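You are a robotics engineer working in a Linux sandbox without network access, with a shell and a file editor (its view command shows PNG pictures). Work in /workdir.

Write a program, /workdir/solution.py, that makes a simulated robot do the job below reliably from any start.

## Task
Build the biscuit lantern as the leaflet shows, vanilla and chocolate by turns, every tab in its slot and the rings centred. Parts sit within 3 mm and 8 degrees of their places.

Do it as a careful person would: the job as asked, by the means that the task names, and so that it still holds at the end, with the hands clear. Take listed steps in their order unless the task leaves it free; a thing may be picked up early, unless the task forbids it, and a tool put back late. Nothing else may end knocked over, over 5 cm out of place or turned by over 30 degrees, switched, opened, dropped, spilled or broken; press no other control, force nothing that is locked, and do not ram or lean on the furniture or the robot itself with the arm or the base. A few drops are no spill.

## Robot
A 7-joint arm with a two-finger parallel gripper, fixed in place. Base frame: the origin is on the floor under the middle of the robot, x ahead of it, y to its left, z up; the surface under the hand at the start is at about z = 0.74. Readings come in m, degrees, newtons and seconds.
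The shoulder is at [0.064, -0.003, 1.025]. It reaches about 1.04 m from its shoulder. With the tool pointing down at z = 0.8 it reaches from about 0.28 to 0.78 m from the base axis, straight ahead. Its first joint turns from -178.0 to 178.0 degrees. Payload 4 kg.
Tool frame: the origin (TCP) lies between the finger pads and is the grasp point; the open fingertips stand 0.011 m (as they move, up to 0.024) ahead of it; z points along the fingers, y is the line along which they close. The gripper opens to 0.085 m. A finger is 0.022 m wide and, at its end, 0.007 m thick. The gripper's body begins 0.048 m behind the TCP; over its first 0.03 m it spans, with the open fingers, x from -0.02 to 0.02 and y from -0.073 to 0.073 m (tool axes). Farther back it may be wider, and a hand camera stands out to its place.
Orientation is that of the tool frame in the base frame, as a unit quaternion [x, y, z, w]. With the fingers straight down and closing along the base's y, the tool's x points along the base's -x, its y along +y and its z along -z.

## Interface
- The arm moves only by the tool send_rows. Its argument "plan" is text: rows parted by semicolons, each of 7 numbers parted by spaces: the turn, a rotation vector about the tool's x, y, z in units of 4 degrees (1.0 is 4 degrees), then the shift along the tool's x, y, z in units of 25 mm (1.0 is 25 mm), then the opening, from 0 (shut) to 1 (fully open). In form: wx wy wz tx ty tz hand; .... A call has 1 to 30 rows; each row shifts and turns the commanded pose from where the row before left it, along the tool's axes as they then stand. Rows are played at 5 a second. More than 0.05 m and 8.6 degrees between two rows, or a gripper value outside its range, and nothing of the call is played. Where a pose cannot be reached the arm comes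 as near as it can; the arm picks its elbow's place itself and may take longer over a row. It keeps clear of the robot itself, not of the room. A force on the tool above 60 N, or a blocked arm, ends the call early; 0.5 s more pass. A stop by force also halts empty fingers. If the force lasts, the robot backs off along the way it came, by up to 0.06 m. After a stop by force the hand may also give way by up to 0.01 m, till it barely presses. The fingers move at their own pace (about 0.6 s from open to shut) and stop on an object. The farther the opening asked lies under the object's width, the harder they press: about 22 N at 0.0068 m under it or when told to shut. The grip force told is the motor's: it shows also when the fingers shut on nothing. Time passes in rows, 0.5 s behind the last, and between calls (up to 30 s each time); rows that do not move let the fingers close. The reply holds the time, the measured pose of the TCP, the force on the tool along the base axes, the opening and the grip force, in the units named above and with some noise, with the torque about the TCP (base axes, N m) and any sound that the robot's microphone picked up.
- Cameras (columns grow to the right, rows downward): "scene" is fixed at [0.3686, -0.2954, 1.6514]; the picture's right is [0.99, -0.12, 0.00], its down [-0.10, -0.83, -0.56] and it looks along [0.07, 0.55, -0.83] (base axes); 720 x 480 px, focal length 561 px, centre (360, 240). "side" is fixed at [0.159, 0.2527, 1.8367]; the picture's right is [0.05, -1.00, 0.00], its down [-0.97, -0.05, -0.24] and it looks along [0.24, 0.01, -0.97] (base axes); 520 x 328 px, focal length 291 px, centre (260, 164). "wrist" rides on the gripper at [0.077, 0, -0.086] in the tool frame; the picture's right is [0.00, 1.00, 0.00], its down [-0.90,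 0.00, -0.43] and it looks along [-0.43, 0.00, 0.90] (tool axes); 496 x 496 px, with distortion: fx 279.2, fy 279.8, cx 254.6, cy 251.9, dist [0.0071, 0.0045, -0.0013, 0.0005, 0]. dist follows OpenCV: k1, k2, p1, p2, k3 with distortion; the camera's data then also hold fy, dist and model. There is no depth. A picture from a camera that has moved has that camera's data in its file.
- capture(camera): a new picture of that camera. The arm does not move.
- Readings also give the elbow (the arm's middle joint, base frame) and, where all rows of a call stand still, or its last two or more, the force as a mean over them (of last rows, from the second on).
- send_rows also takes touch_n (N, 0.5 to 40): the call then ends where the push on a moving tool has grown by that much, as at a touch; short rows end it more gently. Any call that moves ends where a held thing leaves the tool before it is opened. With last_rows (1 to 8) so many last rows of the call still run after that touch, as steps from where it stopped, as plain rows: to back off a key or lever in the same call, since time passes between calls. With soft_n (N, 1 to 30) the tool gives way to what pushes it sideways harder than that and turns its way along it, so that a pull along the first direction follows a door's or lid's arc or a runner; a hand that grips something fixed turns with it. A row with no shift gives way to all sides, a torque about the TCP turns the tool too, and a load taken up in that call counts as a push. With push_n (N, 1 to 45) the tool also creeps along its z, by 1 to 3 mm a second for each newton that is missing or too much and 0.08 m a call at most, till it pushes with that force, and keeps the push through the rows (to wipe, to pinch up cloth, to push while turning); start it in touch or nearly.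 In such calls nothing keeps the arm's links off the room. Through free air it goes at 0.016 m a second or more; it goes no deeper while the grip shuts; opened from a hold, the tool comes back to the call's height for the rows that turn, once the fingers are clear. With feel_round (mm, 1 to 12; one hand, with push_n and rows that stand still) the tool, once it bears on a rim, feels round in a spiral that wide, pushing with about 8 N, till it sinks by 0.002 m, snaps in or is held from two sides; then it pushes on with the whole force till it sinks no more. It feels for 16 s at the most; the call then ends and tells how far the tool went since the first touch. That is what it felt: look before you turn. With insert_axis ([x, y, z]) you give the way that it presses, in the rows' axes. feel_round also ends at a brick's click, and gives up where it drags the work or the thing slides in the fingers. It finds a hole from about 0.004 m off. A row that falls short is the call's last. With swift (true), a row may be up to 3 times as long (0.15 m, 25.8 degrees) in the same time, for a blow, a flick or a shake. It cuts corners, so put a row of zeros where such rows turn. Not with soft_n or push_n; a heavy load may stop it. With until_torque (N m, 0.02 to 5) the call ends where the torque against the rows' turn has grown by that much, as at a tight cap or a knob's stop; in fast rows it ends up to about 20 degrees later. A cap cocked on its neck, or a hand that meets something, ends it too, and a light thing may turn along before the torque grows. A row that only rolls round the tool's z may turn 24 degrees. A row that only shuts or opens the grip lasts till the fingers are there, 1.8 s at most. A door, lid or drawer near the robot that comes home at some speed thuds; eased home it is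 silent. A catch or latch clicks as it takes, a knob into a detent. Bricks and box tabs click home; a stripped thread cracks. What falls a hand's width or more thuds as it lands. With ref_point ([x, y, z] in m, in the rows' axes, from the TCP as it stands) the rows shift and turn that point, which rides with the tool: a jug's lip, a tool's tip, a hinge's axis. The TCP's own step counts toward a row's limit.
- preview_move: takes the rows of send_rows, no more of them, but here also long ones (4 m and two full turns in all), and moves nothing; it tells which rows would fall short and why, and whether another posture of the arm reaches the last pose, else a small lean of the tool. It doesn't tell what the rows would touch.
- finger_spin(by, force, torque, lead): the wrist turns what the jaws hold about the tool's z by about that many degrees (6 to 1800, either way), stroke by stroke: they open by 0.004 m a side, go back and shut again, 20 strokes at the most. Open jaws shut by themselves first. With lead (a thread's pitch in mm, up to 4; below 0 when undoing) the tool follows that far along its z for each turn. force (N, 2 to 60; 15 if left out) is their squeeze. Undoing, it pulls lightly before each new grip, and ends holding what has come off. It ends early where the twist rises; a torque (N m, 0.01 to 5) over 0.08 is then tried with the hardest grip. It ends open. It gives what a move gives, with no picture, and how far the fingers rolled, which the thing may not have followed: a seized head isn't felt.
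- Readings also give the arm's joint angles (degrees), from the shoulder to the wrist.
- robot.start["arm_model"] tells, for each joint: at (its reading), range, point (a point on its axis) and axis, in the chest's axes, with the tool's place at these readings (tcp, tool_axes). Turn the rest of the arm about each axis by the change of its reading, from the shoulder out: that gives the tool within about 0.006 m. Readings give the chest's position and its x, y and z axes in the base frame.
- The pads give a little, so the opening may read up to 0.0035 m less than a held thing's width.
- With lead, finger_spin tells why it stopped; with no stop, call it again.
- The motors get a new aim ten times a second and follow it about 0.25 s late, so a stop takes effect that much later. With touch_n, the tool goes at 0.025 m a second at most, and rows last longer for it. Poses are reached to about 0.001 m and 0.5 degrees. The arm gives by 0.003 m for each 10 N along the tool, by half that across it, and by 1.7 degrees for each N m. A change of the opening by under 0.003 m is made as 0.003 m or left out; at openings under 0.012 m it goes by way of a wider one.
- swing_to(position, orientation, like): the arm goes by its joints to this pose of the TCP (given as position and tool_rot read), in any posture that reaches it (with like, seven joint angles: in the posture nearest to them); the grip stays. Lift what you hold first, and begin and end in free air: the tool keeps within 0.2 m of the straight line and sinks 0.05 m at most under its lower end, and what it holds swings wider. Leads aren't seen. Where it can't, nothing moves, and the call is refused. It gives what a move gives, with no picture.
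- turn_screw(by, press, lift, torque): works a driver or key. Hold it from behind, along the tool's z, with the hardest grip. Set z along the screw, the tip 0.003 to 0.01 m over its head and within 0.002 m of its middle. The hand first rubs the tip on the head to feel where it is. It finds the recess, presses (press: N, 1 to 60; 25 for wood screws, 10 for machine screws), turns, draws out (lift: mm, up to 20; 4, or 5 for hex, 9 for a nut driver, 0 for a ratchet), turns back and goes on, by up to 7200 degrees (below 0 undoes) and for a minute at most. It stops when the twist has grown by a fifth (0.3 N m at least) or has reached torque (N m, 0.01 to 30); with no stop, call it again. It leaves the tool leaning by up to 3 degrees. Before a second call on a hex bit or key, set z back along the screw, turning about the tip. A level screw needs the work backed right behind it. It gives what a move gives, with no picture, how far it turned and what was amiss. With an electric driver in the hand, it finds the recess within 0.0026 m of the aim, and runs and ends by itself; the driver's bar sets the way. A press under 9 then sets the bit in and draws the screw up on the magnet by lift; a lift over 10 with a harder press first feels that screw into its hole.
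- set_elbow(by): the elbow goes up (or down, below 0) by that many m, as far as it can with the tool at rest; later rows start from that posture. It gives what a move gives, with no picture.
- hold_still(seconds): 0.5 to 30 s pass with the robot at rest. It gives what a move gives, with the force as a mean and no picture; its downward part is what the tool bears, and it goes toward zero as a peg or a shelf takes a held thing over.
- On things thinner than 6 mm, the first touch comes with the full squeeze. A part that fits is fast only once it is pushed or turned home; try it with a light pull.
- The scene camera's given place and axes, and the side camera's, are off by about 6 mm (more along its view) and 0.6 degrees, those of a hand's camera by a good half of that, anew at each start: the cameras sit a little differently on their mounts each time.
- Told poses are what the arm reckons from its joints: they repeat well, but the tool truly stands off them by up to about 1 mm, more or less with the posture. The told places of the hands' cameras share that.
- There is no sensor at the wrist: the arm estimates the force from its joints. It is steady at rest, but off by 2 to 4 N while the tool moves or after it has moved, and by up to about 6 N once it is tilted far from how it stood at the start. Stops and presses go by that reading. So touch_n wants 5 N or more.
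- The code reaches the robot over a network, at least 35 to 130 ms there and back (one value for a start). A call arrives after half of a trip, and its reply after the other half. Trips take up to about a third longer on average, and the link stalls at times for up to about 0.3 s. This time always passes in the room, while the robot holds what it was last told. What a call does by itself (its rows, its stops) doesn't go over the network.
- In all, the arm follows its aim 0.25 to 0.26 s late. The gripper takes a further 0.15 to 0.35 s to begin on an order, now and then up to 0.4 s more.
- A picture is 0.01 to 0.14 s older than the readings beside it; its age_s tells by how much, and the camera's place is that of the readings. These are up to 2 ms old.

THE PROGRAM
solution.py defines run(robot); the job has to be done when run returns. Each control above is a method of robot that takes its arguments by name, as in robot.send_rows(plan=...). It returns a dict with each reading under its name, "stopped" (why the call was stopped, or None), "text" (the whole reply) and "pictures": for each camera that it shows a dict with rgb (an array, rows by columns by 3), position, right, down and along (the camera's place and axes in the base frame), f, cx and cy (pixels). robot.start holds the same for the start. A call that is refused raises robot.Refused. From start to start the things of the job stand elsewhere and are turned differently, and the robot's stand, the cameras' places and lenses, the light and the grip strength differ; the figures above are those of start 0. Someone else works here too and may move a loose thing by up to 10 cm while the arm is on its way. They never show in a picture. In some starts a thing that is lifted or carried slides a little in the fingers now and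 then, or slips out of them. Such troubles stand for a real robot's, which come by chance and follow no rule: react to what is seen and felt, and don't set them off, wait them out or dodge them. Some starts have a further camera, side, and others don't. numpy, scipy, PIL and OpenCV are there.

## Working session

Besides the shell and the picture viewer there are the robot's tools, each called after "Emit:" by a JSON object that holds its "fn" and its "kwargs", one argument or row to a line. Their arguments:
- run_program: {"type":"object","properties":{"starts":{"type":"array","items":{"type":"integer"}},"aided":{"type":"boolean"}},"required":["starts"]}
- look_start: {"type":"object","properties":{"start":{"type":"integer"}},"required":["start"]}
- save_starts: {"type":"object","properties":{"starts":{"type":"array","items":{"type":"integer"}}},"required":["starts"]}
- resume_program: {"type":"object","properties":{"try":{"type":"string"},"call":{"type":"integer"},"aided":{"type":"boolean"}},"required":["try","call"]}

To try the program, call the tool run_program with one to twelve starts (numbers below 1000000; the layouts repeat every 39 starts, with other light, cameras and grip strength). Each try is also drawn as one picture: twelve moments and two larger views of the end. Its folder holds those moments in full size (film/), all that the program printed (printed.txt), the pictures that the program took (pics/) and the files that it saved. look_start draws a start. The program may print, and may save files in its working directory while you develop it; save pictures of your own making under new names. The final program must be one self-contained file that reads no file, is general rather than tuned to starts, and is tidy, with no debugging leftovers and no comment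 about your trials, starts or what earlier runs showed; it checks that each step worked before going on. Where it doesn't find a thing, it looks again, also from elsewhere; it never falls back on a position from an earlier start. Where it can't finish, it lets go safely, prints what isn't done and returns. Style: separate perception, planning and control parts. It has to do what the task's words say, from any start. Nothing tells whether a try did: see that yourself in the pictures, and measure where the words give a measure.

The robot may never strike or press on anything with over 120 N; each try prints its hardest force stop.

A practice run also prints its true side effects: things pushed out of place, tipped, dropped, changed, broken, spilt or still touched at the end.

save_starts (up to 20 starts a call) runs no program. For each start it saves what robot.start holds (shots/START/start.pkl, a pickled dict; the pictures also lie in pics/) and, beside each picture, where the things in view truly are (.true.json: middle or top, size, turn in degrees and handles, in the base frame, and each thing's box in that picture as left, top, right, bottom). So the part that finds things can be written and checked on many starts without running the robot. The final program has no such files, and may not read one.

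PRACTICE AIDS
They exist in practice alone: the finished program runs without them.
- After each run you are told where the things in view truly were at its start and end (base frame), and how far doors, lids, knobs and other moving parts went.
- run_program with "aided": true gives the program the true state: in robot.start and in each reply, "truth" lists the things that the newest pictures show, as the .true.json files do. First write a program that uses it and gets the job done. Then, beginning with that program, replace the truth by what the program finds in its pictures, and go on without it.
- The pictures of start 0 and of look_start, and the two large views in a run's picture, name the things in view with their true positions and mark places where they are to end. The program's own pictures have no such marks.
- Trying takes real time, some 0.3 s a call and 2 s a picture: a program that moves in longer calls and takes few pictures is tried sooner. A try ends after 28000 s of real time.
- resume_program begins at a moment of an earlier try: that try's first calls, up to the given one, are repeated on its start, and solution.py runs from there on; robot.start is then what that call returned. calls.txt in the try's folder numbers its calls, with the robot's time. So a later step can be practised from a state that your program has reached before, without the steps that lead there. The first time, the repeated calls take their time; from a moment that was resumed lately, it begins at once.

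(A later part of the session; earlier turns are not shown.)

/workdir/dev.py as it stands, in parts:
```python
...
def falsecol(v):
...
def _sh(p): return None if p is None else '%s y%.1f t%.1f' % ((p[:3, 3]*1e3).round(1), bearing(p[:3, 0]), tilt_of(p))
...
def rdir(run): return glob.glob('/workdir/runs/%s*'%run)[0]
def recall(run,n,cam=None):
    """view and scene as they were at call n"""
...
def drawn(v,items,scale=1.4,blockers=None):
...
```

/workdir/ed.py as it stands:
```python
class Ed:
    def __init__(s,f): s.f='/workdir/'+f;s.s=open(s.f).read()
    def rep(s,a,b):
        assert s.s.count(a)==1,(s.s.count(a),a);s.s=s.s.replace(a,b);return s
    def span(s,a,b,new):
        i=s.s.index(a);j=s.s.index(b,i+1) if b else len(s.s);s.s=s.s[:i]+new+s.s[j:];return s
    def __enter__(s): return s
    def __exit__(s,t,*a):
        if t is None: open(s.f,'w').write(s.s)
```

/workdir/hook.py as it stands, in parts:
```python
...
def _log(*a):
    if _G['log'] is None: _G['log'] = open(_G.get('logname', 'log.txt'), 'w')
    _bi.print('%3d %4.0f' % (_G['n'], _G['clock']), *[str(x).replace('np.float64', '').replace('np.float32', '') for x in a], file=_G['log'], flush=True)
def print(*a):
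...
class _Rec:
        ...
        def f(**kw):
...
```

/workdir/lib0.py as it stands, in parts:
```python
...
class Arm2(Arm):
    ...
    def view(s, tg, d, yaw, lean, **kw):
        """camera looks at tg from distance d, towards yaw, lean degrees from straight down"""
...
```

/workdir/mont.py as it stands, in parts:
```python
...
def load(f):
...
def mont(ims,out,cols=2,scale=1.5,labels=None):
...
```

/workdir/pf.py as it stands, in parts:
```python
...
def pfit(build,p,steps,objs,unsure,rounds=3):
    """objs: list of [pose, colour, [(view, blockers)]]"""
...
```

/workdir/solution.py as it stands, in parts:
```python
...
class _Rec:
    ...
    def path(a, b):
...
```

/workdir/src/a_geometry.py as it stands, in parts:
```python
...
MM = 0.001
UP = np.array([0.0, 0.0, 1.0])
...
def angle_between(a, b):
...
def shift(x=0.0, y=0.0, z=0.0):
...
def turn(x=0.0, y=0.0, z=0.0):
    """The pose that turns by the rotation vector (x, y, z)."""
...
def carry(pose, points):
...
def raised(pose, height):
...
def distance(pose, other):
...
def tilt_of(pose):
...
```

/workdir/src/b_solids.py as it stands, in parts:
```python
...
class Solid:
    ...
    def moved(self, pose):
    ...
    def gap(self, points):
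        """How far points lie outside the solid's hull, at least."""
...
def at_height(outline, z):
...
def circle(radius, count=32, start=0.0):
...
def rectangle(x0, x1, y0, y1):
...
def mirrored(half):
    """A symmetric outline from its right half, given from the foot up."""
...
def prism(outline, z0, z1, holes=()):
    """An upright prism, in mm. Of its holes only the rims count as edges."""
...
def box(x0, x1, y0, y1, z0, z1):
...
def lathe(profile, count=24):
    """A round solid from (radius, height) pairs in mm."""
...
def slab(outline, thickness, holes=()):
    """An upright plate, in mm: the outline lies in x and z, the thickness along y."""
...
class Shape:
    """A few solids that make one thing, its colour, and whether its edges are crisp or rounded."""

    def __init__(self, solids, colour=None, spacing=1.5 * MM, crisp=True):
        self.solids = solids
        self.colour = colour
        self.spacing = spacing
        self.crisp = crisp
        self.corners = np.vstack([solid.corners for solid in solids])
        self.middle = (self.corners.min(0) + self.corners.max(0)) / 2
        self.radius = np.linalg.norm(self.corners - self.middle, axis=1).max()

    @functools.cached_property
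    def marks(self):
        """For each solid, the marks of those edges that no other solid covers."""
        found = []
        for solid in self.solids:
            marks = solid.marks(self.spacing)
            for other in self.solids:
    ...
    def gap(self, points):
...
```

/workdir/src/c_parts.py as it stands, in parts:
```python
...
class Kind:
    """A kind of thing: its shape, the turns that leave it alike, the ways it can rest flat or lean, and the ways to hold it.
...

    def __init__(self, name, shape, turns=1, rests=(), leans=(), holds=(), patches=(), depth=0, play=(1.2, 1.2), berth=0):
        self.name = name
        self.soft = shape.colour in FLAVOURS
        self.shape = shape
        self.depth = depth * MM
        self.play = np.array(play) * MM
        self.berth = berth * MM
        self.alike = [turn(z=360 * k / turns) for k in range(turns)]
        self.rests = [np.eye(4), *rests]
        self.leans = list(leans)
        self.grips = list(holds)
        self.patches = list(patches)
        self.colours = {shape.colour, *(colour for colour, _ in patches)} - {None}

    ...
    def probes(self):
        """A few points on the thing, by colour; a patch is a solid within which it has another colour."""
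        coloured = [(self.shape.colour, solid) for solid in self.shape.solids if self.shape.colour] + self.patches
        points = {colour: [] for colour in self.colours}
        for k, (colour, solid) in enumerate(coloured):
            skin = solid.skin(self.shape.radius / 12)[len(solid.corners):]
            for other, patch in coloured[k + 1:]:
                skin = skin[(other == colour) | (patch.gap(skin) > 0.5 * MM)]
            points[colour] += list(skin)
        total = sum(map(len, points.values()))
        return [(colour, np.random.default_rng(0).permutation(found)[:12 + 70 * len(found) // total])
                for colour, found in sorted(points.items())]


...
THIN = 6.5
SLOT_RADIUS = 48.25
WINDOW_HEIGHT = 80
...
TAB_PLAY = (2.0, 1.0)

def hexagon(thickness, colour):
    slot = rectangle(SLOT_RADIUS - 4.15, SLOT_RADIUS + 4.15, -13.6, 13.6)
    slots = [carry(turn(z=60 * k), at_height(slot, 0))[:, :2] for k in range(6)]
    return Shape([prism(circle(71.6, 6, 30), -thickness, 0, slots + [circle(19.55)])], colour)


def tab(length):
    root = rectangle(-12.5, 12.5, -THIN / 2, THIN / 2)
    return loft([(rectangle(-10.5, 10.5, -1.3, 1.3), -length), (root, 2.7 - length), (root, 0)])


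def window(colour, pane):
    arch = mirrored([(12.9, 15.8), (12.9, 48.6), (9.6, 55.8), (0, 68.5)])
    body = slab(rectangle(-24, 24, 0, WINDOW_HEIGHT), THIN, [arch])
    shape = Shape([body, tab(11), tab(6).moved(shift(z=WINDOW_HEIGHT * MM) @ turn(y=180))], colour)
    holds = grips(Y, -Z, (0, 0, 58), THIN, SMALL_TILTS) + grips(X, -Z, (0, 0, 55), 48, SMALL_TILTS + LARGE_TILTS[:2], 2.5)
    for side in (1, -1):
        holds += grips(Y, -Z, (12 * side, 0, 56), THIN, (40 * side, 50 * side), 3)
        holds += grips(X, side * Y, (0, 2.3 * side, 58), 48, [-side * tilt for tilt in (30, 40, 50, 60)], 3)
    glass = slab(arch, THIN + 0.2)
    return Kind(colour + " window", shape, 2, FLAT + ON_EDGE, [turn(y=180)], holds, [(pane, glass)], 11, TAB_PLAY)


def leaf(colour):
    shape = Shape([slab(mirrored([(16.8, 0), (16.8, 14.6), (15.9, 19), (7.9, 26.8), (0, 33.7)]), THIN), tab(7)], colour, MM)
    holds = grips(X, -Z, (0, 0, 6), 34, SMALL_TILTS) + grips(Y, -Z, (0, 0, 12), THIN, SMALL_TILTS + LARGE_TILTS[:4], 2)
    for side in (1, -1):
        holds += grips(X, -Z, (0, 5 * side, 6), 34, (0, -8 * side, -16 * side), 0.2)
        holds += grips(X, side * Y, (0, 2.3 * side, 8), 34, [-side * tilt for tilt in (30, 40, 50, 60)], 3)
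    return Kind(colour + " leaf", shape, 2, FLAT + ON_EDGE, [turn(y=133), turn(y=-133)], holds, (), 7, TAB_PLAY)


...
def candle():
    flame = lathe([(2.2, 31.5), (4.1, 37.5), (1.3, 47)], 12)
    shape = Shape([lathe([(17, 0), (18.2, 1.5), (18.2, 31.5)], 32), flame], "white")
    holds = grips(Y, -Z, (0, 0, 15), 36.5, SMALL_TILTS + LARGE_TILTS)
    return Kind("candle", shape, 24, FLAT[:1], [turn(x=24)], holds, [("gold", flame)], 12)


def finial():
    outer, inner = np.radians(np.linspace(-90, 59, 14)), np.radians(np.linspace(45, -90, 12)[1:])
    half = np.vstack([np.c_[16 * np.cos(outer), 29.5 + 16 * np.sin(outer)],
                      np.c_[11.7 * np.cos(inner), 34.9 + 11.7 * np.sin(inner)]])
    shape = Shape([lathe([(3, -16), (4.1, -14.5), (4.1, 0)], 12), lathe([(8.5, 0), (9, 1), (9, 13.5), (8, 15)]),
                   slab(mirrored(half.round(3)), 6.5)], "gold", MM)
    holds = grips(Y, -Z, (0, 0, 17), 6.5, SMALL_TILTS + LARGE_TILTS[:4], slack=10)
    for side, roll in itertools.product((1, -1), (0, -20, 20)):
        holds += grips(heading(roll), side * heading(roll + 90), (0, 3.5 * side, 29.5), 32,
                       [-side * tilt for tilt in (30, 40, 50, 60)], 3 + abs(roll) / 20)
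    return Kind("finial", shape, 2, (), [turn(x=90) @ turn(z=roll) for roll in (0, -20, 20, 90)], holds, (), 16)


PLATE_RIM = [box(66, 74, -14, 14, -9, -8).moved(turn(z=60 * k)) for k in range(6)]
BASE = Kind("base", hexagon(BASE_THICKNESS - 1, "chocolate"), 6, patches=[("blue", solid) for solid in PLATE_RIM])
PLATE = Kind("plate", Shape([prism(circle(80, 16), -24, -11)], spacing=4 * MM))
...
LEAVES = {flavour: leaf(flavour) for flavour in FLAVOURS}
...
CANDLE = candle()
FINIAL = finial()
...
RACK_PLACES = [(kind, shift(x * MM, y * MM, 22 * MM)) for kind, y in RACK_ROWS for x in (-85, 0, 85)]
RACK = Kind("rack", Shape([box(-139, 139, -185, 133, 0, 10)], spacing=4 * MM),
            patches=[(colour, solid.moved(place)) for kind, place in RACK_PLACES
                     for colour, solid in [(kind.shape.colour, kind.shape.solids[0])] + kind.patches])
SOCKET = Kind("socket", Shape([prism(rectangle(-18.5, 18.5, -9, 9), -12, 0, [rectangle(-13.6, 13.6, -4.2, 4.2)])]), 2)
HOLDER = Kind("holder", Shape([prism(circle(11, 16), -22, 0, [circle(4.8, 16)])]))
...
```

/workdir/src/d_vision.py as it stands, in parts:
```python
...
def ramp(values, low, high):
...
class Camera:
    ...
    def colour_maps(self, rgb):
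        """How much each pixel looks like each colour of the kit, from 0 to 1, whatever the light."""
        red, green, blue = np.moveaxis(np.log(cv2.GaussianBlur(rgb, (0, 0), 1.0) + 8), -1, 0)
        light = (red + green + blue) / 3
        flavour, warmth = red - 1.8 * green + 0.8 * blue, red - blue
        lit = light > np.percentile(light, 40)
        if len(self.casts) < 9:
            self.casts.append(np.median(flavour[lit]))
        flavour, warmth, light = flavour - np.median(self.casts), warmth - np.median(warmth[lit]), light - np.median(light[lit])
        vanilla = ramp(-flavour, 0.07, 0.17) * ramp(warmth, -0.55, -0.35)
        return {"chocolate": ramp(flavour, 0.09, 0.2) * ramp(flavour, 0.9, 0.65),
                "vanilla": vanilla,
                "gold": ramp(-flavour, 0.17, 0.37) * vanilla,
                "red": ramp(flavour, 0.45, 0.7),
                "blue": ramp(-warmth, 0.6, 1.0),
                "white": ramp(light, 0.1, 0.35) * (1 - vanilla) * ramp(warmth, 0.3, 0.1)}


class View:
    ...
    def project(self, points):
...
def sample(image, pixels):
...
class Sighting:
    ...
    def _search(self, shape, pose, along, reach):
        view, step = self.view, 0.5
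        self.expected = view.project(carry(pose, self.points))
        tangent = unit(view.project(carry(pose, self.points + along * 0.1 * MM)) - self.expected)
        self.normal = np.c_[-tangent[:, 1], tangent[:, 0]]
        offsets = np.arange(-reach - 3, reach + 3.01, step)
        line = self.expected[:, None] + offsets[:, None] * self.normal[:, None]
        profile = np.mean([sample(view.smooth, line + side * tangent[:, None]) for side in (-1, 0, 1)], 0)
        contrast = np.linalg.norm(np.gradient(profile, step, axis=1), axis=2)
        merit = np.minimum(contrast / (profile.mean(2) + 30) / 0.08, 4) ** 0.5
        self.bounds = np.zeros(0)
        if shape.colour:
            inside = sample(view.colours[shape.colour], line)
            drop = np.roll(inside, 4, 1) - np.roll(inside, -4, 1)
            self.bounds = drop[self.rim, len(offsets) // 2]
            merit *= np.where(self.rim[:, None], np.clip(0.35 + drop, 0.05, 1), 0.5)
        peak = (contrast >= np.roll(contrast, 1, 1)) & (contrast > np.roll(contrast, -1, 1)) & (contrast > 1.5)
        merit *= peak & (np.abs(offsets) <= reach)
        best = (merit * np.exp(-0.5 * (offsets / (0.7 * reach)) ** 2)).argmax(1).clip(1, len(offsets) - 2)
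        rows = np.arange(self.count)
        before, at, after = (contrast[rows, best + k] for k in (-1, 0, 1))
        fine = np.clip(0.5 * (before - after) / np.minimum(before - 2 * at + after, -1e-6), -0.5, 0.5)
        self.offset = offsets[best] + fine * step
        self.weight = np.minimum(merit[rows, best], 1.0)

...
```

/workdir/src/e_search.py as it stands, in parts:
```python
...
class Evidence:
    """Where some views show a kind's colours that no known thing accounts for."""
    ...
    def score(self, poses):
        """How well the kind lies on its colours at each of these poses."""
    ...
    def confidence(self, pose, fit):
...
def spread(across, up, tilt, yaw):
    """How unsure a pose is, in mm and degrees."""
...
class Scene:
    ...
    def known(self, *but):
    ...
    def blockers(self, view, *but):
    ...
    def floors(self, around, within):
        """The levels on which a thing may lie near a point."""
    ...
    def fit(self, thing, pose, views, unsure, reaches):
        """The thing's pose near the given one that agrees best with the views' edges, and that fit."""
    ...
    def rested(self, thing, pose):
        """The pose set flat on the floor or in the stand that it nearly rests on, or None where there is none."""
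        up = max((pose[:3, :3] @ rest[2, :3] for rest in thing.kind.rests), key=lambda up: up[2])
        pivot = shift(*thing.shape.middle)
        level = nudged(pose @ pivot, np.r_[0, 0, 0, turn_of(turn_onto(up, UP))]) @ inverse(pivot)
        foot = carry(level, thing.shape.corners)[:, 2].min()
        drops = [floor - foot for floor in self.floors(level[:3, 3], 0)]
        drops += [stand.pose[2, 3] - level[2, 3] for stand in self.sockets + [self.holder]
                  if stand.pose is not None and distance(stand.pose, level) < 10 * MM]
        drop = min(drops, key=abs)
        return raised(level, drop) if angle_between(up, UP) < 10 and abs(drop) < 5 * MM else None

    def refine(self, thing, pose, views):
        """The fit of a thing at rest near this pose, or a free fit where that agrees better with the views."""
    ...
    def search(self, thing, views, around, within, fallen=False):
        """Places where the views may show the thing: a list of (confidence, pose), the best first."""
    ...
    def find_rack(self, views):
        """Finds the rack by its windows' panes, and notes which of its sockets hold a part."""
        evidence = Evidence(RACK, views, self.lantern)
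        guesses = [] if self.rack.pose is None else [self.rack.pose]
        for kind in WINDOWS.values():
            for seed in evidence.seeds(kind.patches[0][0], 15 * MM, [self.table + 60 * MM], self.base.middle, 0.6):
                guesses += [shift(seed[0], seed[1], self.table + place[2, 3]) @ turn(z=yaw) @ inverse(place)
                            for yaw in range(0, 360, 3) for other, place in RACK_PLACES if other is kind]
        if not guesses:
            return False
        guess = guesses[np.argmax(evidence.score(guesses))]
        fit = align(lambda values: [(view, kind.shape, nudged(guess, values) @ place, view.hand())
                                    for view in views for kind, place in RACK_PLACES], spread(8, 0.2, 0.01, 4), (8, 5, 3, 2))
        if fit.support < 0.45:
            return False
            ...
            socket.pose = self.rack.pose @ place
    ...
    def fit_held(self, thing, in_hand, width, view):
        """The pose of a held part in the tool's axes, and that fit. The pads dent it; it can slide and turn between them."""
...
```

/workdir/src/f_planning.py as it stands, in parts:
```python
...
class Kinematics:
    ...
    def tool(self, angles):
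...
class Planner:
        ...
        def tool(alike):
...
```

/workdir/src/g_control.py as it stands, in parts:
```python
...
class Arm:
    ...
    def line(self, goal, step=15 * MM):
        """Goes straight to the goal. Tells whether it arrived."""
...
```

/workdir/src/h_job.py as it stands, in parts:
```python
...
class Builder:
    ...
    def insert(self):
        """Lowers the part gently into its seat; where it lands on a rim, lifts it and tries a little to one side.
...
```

```bash
cd /workdir; grep -h "OK \|NO " runs/017_start3/log.txt | head -8 | cut -c1-420; grep -h "NO " runs/017_start*/log.txt | tail -n +3| cut -c10-330 | head -24; grep -h "OK " runs/017_start*/log.txt | sed 's/.*dev/dev/' | sort -k2 -n -r | head -4;  grep -h "OK " runs/017_start*/log.txt | sed 's/.*dev/dev/' | sort -k4 -n -r | head -4; grep -c "OK " runs/017_start*/log.txt; grep -h " swing True" runs/017_start*/log.txt | head -8
```

```text
  2    7 OK  [-14  22 -49  81  17  83 145] [29 35  0 79 45 60 63] dev 0.03 sink 0.005 z1.00 
  3   14 OK  [28 35 -1 79 45 61 63] [ 64   5   0 126  54  15 -68] dev 0.06 sink 0.000 z0.99 
  4   18 OK  [ 64   5   0 126  53  15 -67] [ 46  20   0 103  49  37  -2] dev 0.02 sink 0.000 z1.01 
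  5   22 OK  [ 45  20  -1 103  50  38  -3] [ 64   5   0 126  54  15 -68] dev 0.02 sink 0.000 z0.99 
  6   26 OK  [ 63   5   0 126  53  15 -67] [  4   5   0 126  54  15 -68] dev 0.06 sink 0.000 z0.99 
  7   29 OK  [  8   5   5 126  52  14 -65] [ 64   5   0 126  54  15 -68] dev 0.06 sink 0.000 z0.99 
  8   30 OK  [ 62   6  -2 126  56  15 -70] [ 64   5   0 126  54  30 -68] dev 0.00 sink 0.000 z0.98 
  9   32 OK  [ 61   5  -2 126  55  30 -69] [ 64   5   0 126  54  15 -68] dev 0.00 sink 0.000 z0.99 
dev 0.21 sink 0.000 z1.10 
dev 0.17 sink 0.037 z0.93 
dev 0.17 sink 0.000 z1.10 
dev 0.10 sink 0.000 z1.11 
dev 0.08 sink 0.067 z0.92 
dev 0.06 sink 0.052 z1.09 
dev 0.17 sink 0.037 z0.93 
dev 0.06 sink 0.034 z1.08 
runs/017_start12/log.txt:75
runs/017_start3/log.txt:84
  9   60  swing True [ -36.7   45.5    4.2   44.2   42.8   86.5 -104.6] [ -38.16   45.59    0.     44.19   45.74   87.45 -105.94]
 20  132  swing True [-72.8  12.1   4.7 126.8 -15.8  27.7 -16.8] [-76.62  12.19   0.   126.41 -13.17  27.81 -19.84]
 22  158  swing True [ -19.9   11.1    4.2   92.    14.1   85.6 -145. ] [ -23.35   11.25   -0.     91.91   14.61   85.84 -145.99]
 23  162  swing True [ -60.2   14.5    4.2   93.5  -27.6   29.9 -132.9] [ -62.99   14.5     0.     93.64  -24.45   28.89 -135.72]
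 24  169  swing True [-49.6  -4.2  -3.9 120.1  53.3  41.3  -5.2] [-45.39  -4.4    0.   120.22  53.51  41.46  -5.42]
 30  210  swing True [-54.2  -2.5   9.2 128.7 -40.4  39.6 136.7] [-63.42  -2.35   0.   128.63 -41.18  39.43 137.06]
 33  239  swing True [ -45.7   38.2    4.3   62.2   -4.2   80.3 -157.6] [ -47.68   38.29    0.     62.02   -1.61   80.38 -159.4 ]
 47  320  swing True [-77.8  -5.    4.  116.  -27.5  67.2  -2. ] [-81.82  -4.9   -0.   115.86 -27.72  67.29  -1.91]
```

```bash
cd /workdir && export OMP_NUM_THREADS=1; cat > /tmp/m.py <<'E'
import sys; sys.path.insert(0,'/workdir')
from dev import *
ims=[]
for run,n,p in (('016_start3',464,(250,262)),('016_start3',499,None),('016_start4',468,(250,262))):
    v,S=recall(run,n);items=[(t.shape,t.pose) for t in S.known() if t.kind is LEAVES['chocolate']]
    ims+=[drawn(v,items,.9),cv2.resize(falsecol(v),None,fx=.9,fy=.9)]
    if p: print(v.rgb[p[1]-3:p[1]+3,p[0]-3:p[0]+3].mean((0,1)),v.rgb[200:210,240:250].mean((0,1)),np.median(v.camera.casts))
mont(ims[::2]+ims[1::2],'v/a.png',3,1,['']*6)
E
python3 /tmp/m.py; cat runs/01[3-6]*/log.txt | grep "track" | sed 's/.*track //; s/\[(\([0-9.]*\), \([0-9.]*\))\].*/@\1 \2/' | grep @ | sed 's/ .*@/ /' | sort -k3 -n | head -24 | paste -sd'|'
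```

```text
[53.694 50.444 51.056] [105.17 124.9  144.49] 0.007904768
[46.694 44.528 45.833] [ 98.46 113.91 130.35] -0.021553278
True 0.44 0.46|False 0.42 0.47|True 0.47 0.48|True 0.52 0.48|True 0.44 0.5|True 0.51 0.51|True 0.48 0.54|True 0.54 0.54|True 0.51 0.56|True 0.58 0.56|True 0.52 0.57|True 0.53 0.57|True 0.5 0.58|True 0.52 0.58|True 0.52 0.58|True 0.52 0.58|True 0.53 0.58|True 0.55 0.58|True 0.51 0.59|True 0.53 0.59|True 0.53 0.59|True 0.55 0.6|True 0.52 0.62|True 0.55 0.63
```

View /workdir/v/a.png

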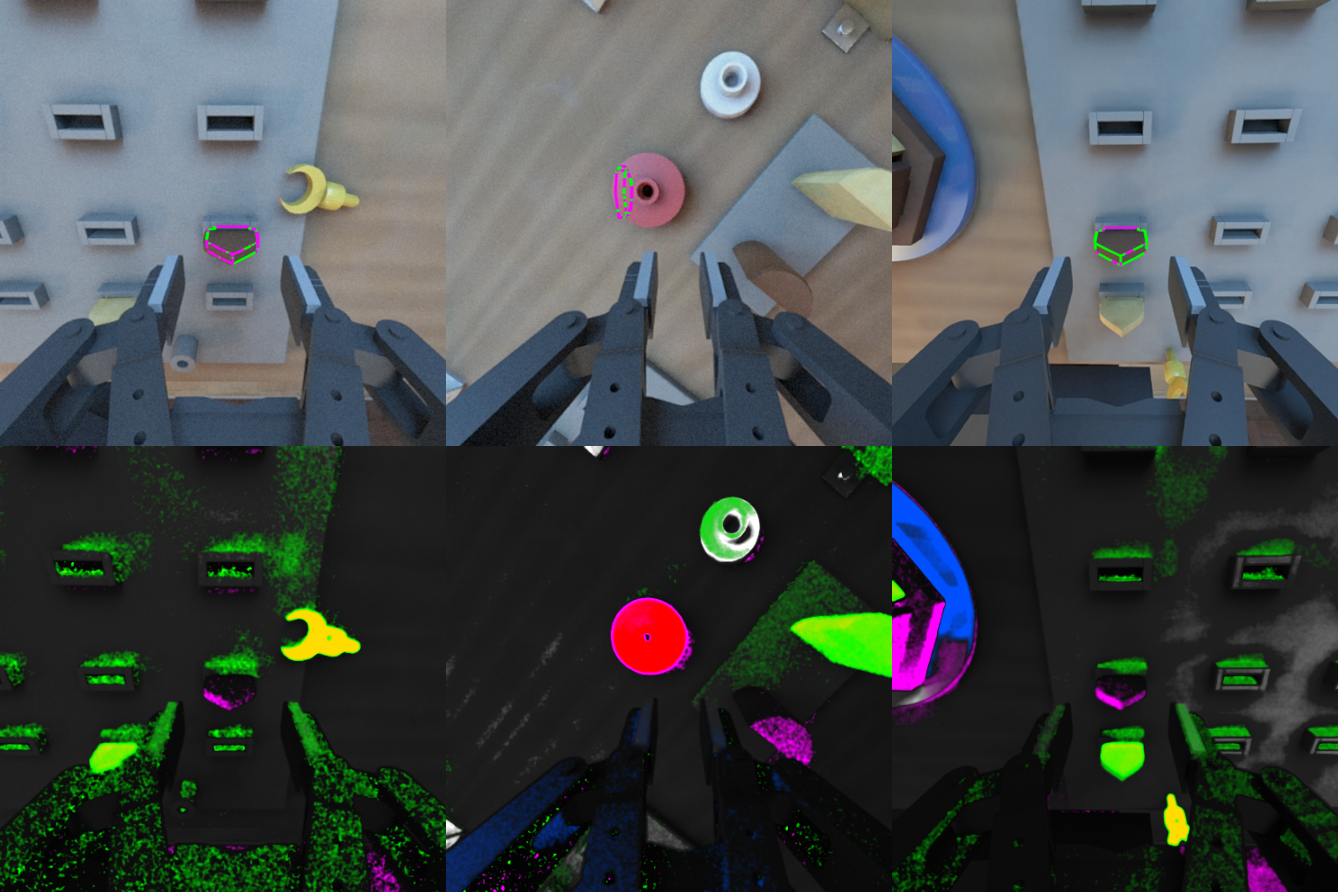

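```bash
cd /workdir && export OMP_NUM_THREADS=1; cat > t_tr.py <<'E'
from dev import *
import re
# re-run the last-view test of every track in some runs
for run in sys.argv[1:]:
    name=None;out={}
    for l in open(rdir(run)+'/log.txt'):
        if 'CHOOSE' in l: name=re.search(r'CHOOSE (.*?) \[',l).group(1);at=np.array(list(map(float,re.search(r'\[(.*?)\]',l).group(1).split())))*MM;vs=[]
        if ' track ' in l:
            n=int(l.split()[0]);v,S=recall(run,n);th=min((t for t in S.known() if t.kind.name==name),key=lambda t:np.linalg.norm(t.pose[:3,3]-at));vs.append(v)
            pose,_=S.refine(th,th.pose,vs);_,fit=S.fit(th,pose,[v],spread(.5,.5,.5,.5),(2,));E=Evidence(th.kind,[v],S.known(th))
            out.setdefault(name,[]).append((round(E.confidence(pose,fit),2),round(float(fit.support),2),round(float(fit.outline),2),round(float(E.score([pose])[0]),2),n,round(distance(pose,th.pose)*1e3)))
    for k,o in out.items():
        o=sorted(o)
        if o[0][0]<0.68: print(run,k,*[x for x in o[:4] if x[0]<0.68])
E
python3 t_tr.py 016_start3 016_start4 013_start1 015_start43 | sed 's/np.float64//g'
cat > /tmp/e.py <<'E'
import sys; sys.path.insert(0,'/workdir')
from ed import Ed
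with Ed('src/d_vision.py') as e:
    e.rep('''        return {"chocolate": ramp(flavour, 0.09, 0.2) * ramp(flavour, 0.9, 0.65),
''','''        glossy = 0.7 * ramp(cv2.GaussianBlur(flavour, (0, 0), 1.5), 0.02, 0.08) * ramp(-light, 0.4, 0.7)
        return {"chocolate": np.maximum(ramp(flavour, 0.09, 0.2), glossy) * ramp(cv2.dilate(flavour, np.ones((5, 5))), 0.9, 0.65),
''')
with Ed('src/e_search.py') as e:
    e.rep('''        drops = [floor - foot for floor in self.floors(level[:3, 3], 0)]
        drops += [stand.pose[2, 3] - level[2, 3] for stand in self.sockets + [self.holder]
                  if stand.pose is not None and distance(stand.pose, level) < 10 * MM]
        drop = min(drops, key=abs)
        return raised(level, drop) if angle_between(up, UP) < 10 and abs(drop) < 5 * MM else None
''','''        stands = [stand.pose[2, 3] - level[2, 3] for stand in self.sockets + [self.holder]
                  if stand.pose is not None and distance(stand.pose, level) < 10 * MM and tilt_of(level) < 1]
        drop = min(stands or [floor - foot for floor in self.floors(level[:3, 3], 0)], key=abs)
        return raised(level, drop) if angle_between(up, UP) < 10 and (stands or abs(drop) < 5 * MM) else None
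''')
E
python3 /tmp/e.py; echo; python3 t_tr.py 016_start3 016_start4 013_start1 015_start43 | sed 's/np.float64//g'
```

```text
016_start3 candle (0.51, 0.59, 0.34, 0.51, 42, 0) (0.56, 0.66, 0.35, 0.55, 40, 1)
016_start3 chocolate window (0.62, 0.83, 0.5, 0.34, 130, 2) (0.62, 0.88, 0.38, 0.34, 179, 2) (0.62, 0.89, 0.42, 0.32, 128, 2) (0.63, 0.87, 0.46, 0.32, 153, 2)
016_start3 smallest ring (0.67, 0.82, 0.49, 0.51, 343, 0)
016_start3 chocolate leaf (0.41, 0.79, 0.26, 0.08, 464, 6) (0.45, 0.82, 0.27, 0.13, 415, 0) (0.45, 0.82, 0.32, 0.11, 511, 0) (0.48, 0.85, 0.28, 0.15, 366, 0)
016_start4 candle (0.53, 0.57, 0.36, 0.61, 41, 0) (0.55, 0.63, 0.35, 0.57, 39, 1)
016_start4 vanilla window (0.67, 0.85, 0.53, 0.43, 86, 0)
016_start4 chocolate window (0.64, 0.84, 0.51, 0.35, 155, 2) (0.65, 0.86, 0.48, 0.37, 178, 2) (0.65, 0.86, 0.53, 0.35, 132, 2)
016_start4 roof (0.0, 0.16, 0.0, 0.32, 208, 0)
016_start4 chocolate leaf (0.46, 0.84, 0.29, 0.12, 372, 6) (0.48, 0.84, 0.36, 0.12, 419, 0) (0.51, 0.87, 0.34, 0.15, 468, 0) (0.54, 0.85, 0.44, 0.16, 417, 1)
013_start1 candle (0.52, 0.58, 0.38, 0.52, 42, 0) (0.57, 0.66, 0.38, 0.55, 40, 1)
013_start1 chocolate window (0.6, 0.85, 0.4, 0.33, 166, 1) (0.62, 0.86, 0.49, 0.31, 124, 1) (0.64, 0.87, 0.49, 0.33, 145, 1)
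013_start1 roof (0.37, 0.42, 0.16, 0.59, 299, 3) (0.42, 0.42, 0.25, 0.72, 341, 6) (0.44, 0.5, 0.2, 0.66, 381, 3) (0.47, 0.48, 0.27, 0.73, 339, 2)
015_start43 chocolate leaf (0.62, 0.87, 0.48, 0.29, 111, 0) (0.63, 0.84, 0.55, 0.31, 109, 1)
015_start43 middle ring (0.67, 0.78, 0.47, 0.62, 154, 0)

016_start3 candle (0.51, 0.59, 0.34, 0.51, 42, 0) (0.56, 0.66, 0.35, 0.55, 40, 1)
016_start3 chocolate window (0.63, 0.83, 0.43, 0.39, 155, 2) (0.63, 0.86, 0.42, 0.39, 179, 0) (0.64, 0.83, 0.5, 0.37, 130, 2) (0.64, 0.85, 0.46, 0.37, 153, 0)
016_start3 chocolate leaf (0.5, 0.48, 0.43, 0.63, 499, 2) (0.6, 0.83, 0.44, 0.33, 509, 1) (0.61, 0.8, 0.44, 0.38, 462, 6) (0.62, 0.79, 0.48, 0.37, 464, 6)
016_start4 candle (0.53, 0.57, 0.36, 0.61, 41, 0) (0.55, 0.63, 0.35, 0.57, 39, 1)
016_start4 vanilla window (0.67, 0.85, 0.53, 0.43, 86, 0)
016_start4 chocolate window (0.64, 0.83, 0.49, 0.38, 155, 1) (0.64, 0.84, 0.48, 0.4, 178, 1) (0.66, 0.85, 0.53, 0.38, 132, 0)
016_start4 roof (0.0, 0.16, 0.0, 0.32, 208, 0)
016_start4 chocolate leaf (0.64, 0.86, 0.48, 0.36, 417, 1) (0.65, 0.84, 0.48, 0.42, 372, 6) (0.65, 0.85, 0.51, 0.36, 419, 0) (0.65, 0.86, 0.48, 0.4, 370, 1)
013_start1 candle (0.52, 0.58, 0.38, 0.52, 42, 0) (0.57, 0.66, 0.38, 0.55, 40, 1)
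013_start1 chocolate window (0.64, 0.84, 0.46, 0.39, 166, 0) (0.65, 0.85, 0.51, 0.37, 124, 1) (0.65, 0.86, 0.5, 0.38, 145, 0)
013_start1 roof (0.37, 0.42, 0.16, 0.59, 299, 3) (0.42, 0.42, 0.25, 0.72, 341, 6) (0.44, 0.5, 0.2, 0.66, 381, 3) (0.47, 0.48, 0.27, 0.73, 339, 2)
```

```bash
cd /workdir && export OMP_NUM_THREADS=1; cat pf.py; ls runs/016_start4/v00[345]*.pkl runs/016_start4/v05[123]*.pkl | xargs -n1 basename | paste -sd' '; cat > /tmp/m.py <<'E'
import sys; sys.path.insert(0,'/workdir')
from dev import *
ims=[]
def show(run,n,kind,sc):
    v,S=recall(run,n);th=[t for t in S.things if t.kind is kind][0]
    if v.load is th: pose=v.tool@S.fit_held(th,v.in_hand,v.opening,v)[0]
    else: pose=S.refine(th,th.pose,[v])[0]
    c=v.project(carry(pose,th.shape.middle)[None])[0];h=int(165/sc)
    for it in ([],[(th.shape,pose)]):
        im=np.pad(drawn(v,it,sc),((400,400),(400,400),(0,0)));x,y=(c*sc+400).astype(int);ims.append(im[y-170:y+170,x-170:x+170].copy())
show('016_start4',41,CANDLE,3);show('016_start3',42,CANDLE,3);show('016_start3',563,FINIAL,3);show('016_start3',633,FINIAL,2.4);show('016_start4',516,FINIAL,3);show('016_start4',526,FINIAL,3)
mont(ims,'v/a.png',4,1,['']*12)
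E
python3 /tmp/m.py
```

```text
from dev import *
from dev import _sh
def allviews(run,lo,hi,cam):
    ns=[int(f[-8:-4]) for f in sorted(glob.glob(rdir(run)+'/v*.pkl'))]
    return [(n,*recall(run,n,cam)) for n in ns if lo<=n<=hi]
def pfit(build,p,steps,objs,unsure,rounds=3):
    """objs: list of [pose, colour, [(view, blockers)]]"""
    def repose(p):
        for o in objs:
            sh=build(p,o[1]);pv=shift(*sh.middle);P=o[0]
            f=align(lambda x:[(v,sh,nudged(P@pv,x)@inverse(pv),b) for v,b in o[2]],unsure,(3,2,2));o[0]=nudged(P@pv,f.values)@inverse(pv)
    def obj(p):
        shs={c:build(p,c) for c in {o[1] for o in objs}};t=0;n=0
        for P,c,vs in objs:
            for v,b in vs:
                s=Sighting(v,shs[c],P,b,2)
                if s.count: t+=(ramp(s.weight,.05,.3)*np.exp(-(s.offset/.8)**2)).sum();n+=s.count
        return t/n
    for r in range(rounds):
        repose(p);best=obj(p)
        for k,st in steps.items():
            st=st/(1+r*.7)
            for sg in (1,-1):
                moved=False
                while True:
                    q=dict(p);q[k]+=sg*st
                    try:o=obj(q)
                    except Exception as e:break
                    if o>best:p,best,moved=q,o,True
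                    else:break
                if moved:break
        print(round(best,3),{k:round(x,2) for k,x in p.items()},flush=True)
    return p
v0032.pkl v0034.pkl v0036.pkl v0039.pkl v0041.pkl v0049.pkl v0052.pkl v0056.pkl v0059.pkl v0510.pkl v0514.pkl v0516.pkl v0523.pkl v0526.pkl v0529.pkl v0532.pkl v0535.pkl v0537.pkl
```

View /workdir/v/a.png

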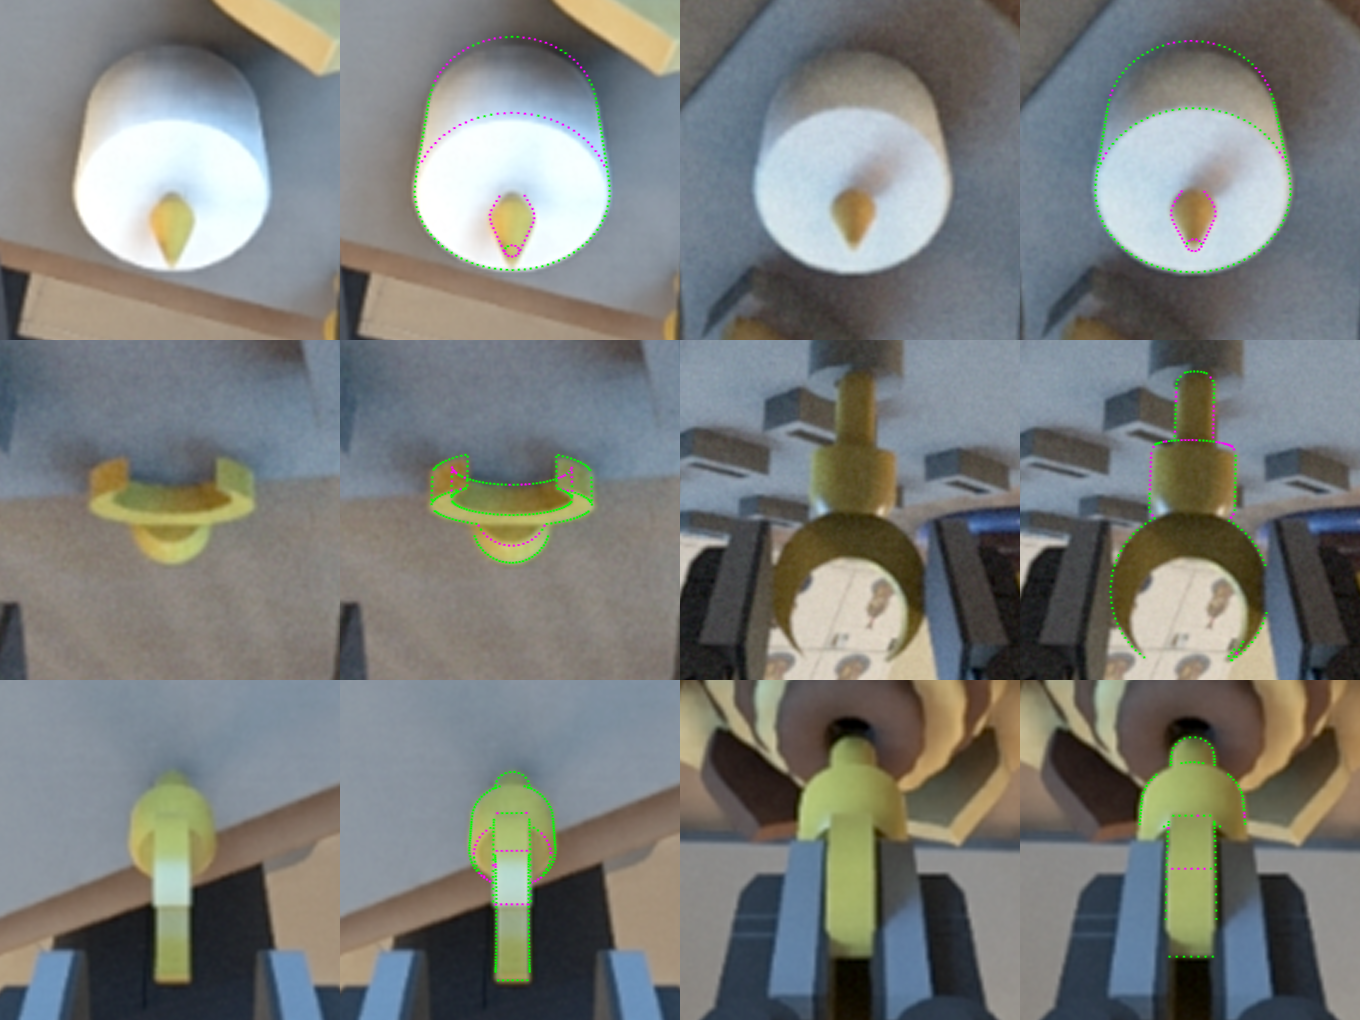

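```bash
cd /workdir && export OMP_NUM_THREADS=1; cat > /tmp/e.py <<'E'
import sys; sys.path.insert(0,'/workdir')
from ed import Ed
with Ed('src/b_solids.py') as e:
    e.rep('''    """A few solids that make one thing, its colour, and whether its edges are crisp or rounded."""

    def __init__(self, solids, colour=None, spacing=1.5 * MM, crisp=True):
        self.solids = solids
        self.colour = colour
''','''    """A few solids that make one thing, its colour, and whether its edges are crisp or rounded.

    A patch is a pair of another colour and the solid within which the thing has it.
    """

    def __init__(self, solids, colour=None, spacing=1.5 * MM, crisp=True, patches=()):
        self.solids = solids
        self.colour = colour
        self.patches = list(patches)
''')
with Ed('src/d_vision.py') as e:
    e.rep('''            drop = np.roll(inside, 4, 1)''','''            for colour, solid in shape.patches:
                if solid in shape.solids and (on := solid.gap(self.points) < 0.1 * MM).any():
                    inside[on] = sample(view.colours[colour], line[on])
            drop = np.roll(inside, 4, 1)''')
with Ed('src/c_parts.py') as e:
    e.rep("holds=(), patches=(), depth=0","holds=(), depth=0")
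    e.rep('''        self.patches = list(patches)
        self.colours = {shape.colour, *(colour for colour, _ in patches)} - {None}''','''        self.colours = {shape.colour, *(colour for colour, _ in shape.patches)} - {None}''')
    e.rep('"""A few points on the thing, by colour; a patch is a solid within which it has another colour."""','"""A few points on the thing, by colour."""')
    e.rep("if self.shape.colour] + self.patches","if self.shape.colour] + self.shape.patches")
    e.span("def hexagon(thickness, colour):","def tab(",'''def hexagon(thickness, colour, patches=()):
    slot = rectangle(SLOT_RADIUS - 4.15, SLOT_RADIUS + 4.15, -13.6, 13.6)
    slots = [carry(turn(z=60 * k), at_height(slot, 0))[:, :2] for k in range(6)]
    return Shape([prism(circle(71.6, 6, 30), -thickness, 0, slots + [circle(19.55)])], colour, patches=patches)


''')
    e.rep('''    shape = Shape([body, tab(11), tab(6).moved(shift(z=WINDOW_HEIGHT * MM) @ turn(y=180))], colour)
''','''    upper_tab = tab(6).moved(shift(z=WINDOW_HEIGHT * MM) @ turn(y=180))
    shape = Shape([body, tab(11), upper_tab], colour, patches=[(pane, slab(arch, THIN + 0.2))])
''')
    e.rep('''    glass = slab(arch, THIN + 0.2)
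''','')
    e.rep("holds, [(pane, glass)], 11,","holds, 11,")
    e.rep("holds, (), 7, TAB_PLAY","holds, 7, TAB_PLAY")
    e.rep('flame], "white")','flame], "white", patches=[("gold", flame)])')
    e.rep('holds, [("gold", flame)], 12)','holds, 12)')
    e.rep("holds, (), 16)","holds, 16)")
    e.rep('''"chocolate"), 6, patches=[("blue", solid) for solid in PLATE_RIM])''','''"chocolate", [("blue", solid) for solid in PLATE_RIM]), 6)''')
    e.span('RACK = Kind("rack"','SOCKET =','''RACK_PATCHES = [(colour, solid.moved(place)) for kind, place in RACK_PLACES
                for colour, solid in [(kind.shape.colour, kind.shape.solids[0])] + kind.shape.patches]
RACK = Kind("rack", Shape([box(-139, 139, -185, 133, 0, 10)], spacing=4 * MM, patches=RACK_PATCHES))
''')
with Ed('src/e_search.py') as e:
    e.rep("kind.patches[0][0]","kind.shape.patches[0][0]")
E
python3 /tmp/e.py; cat > t_sh3.py <<'E'
from pf import *
def grp(run,ns,kind):
    V=[recall(run,n) for n in ns];v,S=V[-1];th=[t for t in S.things if t.kind is kind][0]
    pose=v.tool@S.fit_held(th,v.in_hand,v.opening,v)[0] if v.load is th else S.refine(th,th.pose,[x[0] for x in V])[0]
    return [pose,kind.shape.colour,[(x,s.blockers(x,[t for t in s.things if t.kind is kind][0])) for x,s in V]]
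if sys.argv[1]=='c':
    def b(p,c):
        fl=lathe([(p['f0'],p['h']),(p['f1'],p['fz']),(p['f2'],p['ft'])],12)
        return Shape([lathe([(p['r0'],0),(p['r'],p['c']),(p['r'],p['h'])],32),fl],c,patches=[('gold',fl)])
    O=[grp('016_start4',(39,41),CANDLE),grp('016_start3',(40,42),CANDLE),grp('013_start1',(40,42),CANDLE),grp('016_start4',(49,),CANDLE),grp('016_start4',(56,59),CANDLE)][:4]
    p=pfit(b,dict(r0=17,r=18.2,c=1.5,h=31.5,f0=2.2,f1=4.1,fz=37.5,f2=1.3,ft=47),dict(r0=.5,c=.5,h=.4,f0=.4,f1=.3,fz=.6,f2=.3,ft=.6,r=.1),O,spread(1,.3,.01,1),4)
else:
    def b(p,c):
        R,zc,r,zi=16,p['zc'],p['ri'],p['zi'];d=zi-zc;y=(R*R-r*r+d*d)/(2*d);a=np.degrees(np.arcsin(y/R));bb=np.degrees(np.arcsin((y-d)/r))
        outer,inner=np.radians(np.linspace(-90,a,14)),np.radians(np.linspace(bb,-90,12)[1:]);b.a=(a,bb)
        half=np.vstack([np.c_[R*np.cos(outer),zc+R*np.sin(outer)],np.c_[r*np.cos(inner),zi+r*np.sin(inner)]])
        return Shape([lathe([(p['p0'],-p['L']),(p['p'],p['pc']-p['L']),(p['p'],0)],12),lathe([(p['c0'],0),(p['c1'],p['z1']),(p['c2'],p['z2'])]),slab(mirrored(half.round(3)),p['t'])],c,MM)
    O=[grp('016_start4',(514,516),FINIAL),grp('016_start3',(561,563),FINIAL),grp('016_start3',(574,576),FINIAL),grp('016_start3',(459,462,464),FINIAL),grp('016_start3',(633,),FINIAL),grp('016_start3',(622,),FINIAL),grp('016_start4',(526,),FINIAL),grp('016_start4',(486,490,492),FINIAL)]
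    p=pfit(b,dict(zc=29.5,ri=11.7,zi=34.9,p0=3,L=16,p=4.1,pc=1.5,c0=9,c1=9,z1=10,c2=7,z2=14.5,t=6.3),dict(zc=.3,ri=.3,zi=.3,p0=.4,L=.5,p=.2,pc=.5,c0=.3,c1=.3,z1=1,c2=.6,z2=.5,t=.2),O,spread(1,1,2,2),4);b(p,'gold');print(b.a)
    for o in O: print(_sh(o[0]))
ims=[]
for P,c,vs in O[:8]:
    v=vs[-1][0];sh=b(p,c);x,y=(v.project(carry(P,sh.middle)[None])[0]*2.4+400).astype(int);ims.append(np.pad(drawn(v,[(sh,P)],2.4),((400,400),(400,400),(0,0)))[y-170:y+170,x-170:x+170].copy())
pickle.dump(ims,open('/tmp/%s.pkl'%sys.argv[1],'wb'))
E
(python3 t_sh3.py c > o1.txt 2>&1 &) ; python3 t_sh3.py f; sleep 3; cat o1.txt; python3 -c "
from dev import *
ims=pickle.load(open('/tmp/c.pkl','rb'))+pickle.load(open('/tmp/f.pkl','rb'));mont(ims,'v/a.png',4,1,['']*12)"
```

```text
0.658 {'zc': 29.5, 'ri': 11.4, 'zi': 35.2, 'p0': 3.4, 'L': 16, 'p': 4.3, 'pc': 2.0, 'c0': 8.7, 'c1': 9.3, 'z1': 10, 'c2': 7, 'z2': 14.5, 't': 6.1}
0.693 {'zc': 29.5, 'ri': 11.4, 'zi': 35.2, 'p0': 3.4, 'L': 16, 'p': 4.3, 'pc': 1.71, 'c0': 8.7, 'c1': 9.3, 'z1': 10.59, 'c2': 7, 'z2': 14.79, 't': 6.1}
0.695 {'zc': 29.5, 'ri': 11.4, 'zi': 35.2, 'p0': 3.57, 'L': 16, 'p': 4.3, 'pc': 1.71, 'c0': 8.57, 'c1': 9.3, 'z1': 10.59, 'c2': 7, 'z2': 14.79, 't': 6.1}
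0.698 {'zc': 29.5, 'ri': 11.4, 'zi': 35.2, 'p0': 3.57, 'L': 16, 'p': 4.3, 'pc': 1.71, 'c0': 8.57, 'c1': 9.2, 'z1': 10.59, 'c2': 7, 'z2': 14.96, 't': 6.1}
(np.float64(60.35813372319615), np.float64(46.04101400366274))
0.64 {'r0': 17.5, 'r': 18.2, 'c': 2.5, 'h': 31.5, 'f0': 1.8, 'f1': 4.1, 'fz': 38.1, 'f2': 1.6, 'ft': 47}
0.653 {'r0': 17.5, 'r': 18.2, 'c': 2.5, 'h': 31.5, 'f0': 1.56, 'f1': 4.1, 'fz': 37.75, 'f2': 1.6, 'ft': 47.35}
0.666 {'r0': 17.5, 'r': 18.24, 'c': 2.92, 'h': 31.5, 'f0': 1.56, 'f1': 4.1, 'fz': 38.0, 'f2': 1.6, 'ft': 47.1}
0.678 {'r0': 17.5, 'r': 18.24, 'c': 3.08, 'h': 31.5, 'f0': 1.56, 'f1': 4.1, 'fz': 38.0, 'f2': 1.7, 'ft': 47.1}Traceback (most recent call last):
  File "/workdir/t_sh3.py", line 20, in <module>
    for o in O: print(_sh(o[0]))
                      ^^^
NameError: name '_sh' is not defined
Traceback (most recent call last):
  File "<string>", line 3, in <module>
    ims=pickle.load(open('/tmp/c.pkl','rb'))+pickle.load(open('/tmp/f.pkl','rb'));mont(ims,'v/a.png',4,1,['']*12)
                                                         ~~~~^^^^^^^^^^^^^^^^^^^
FileNotFoundError: [Errno 2] No such file or directory: '/tmp/f.pkl'
```

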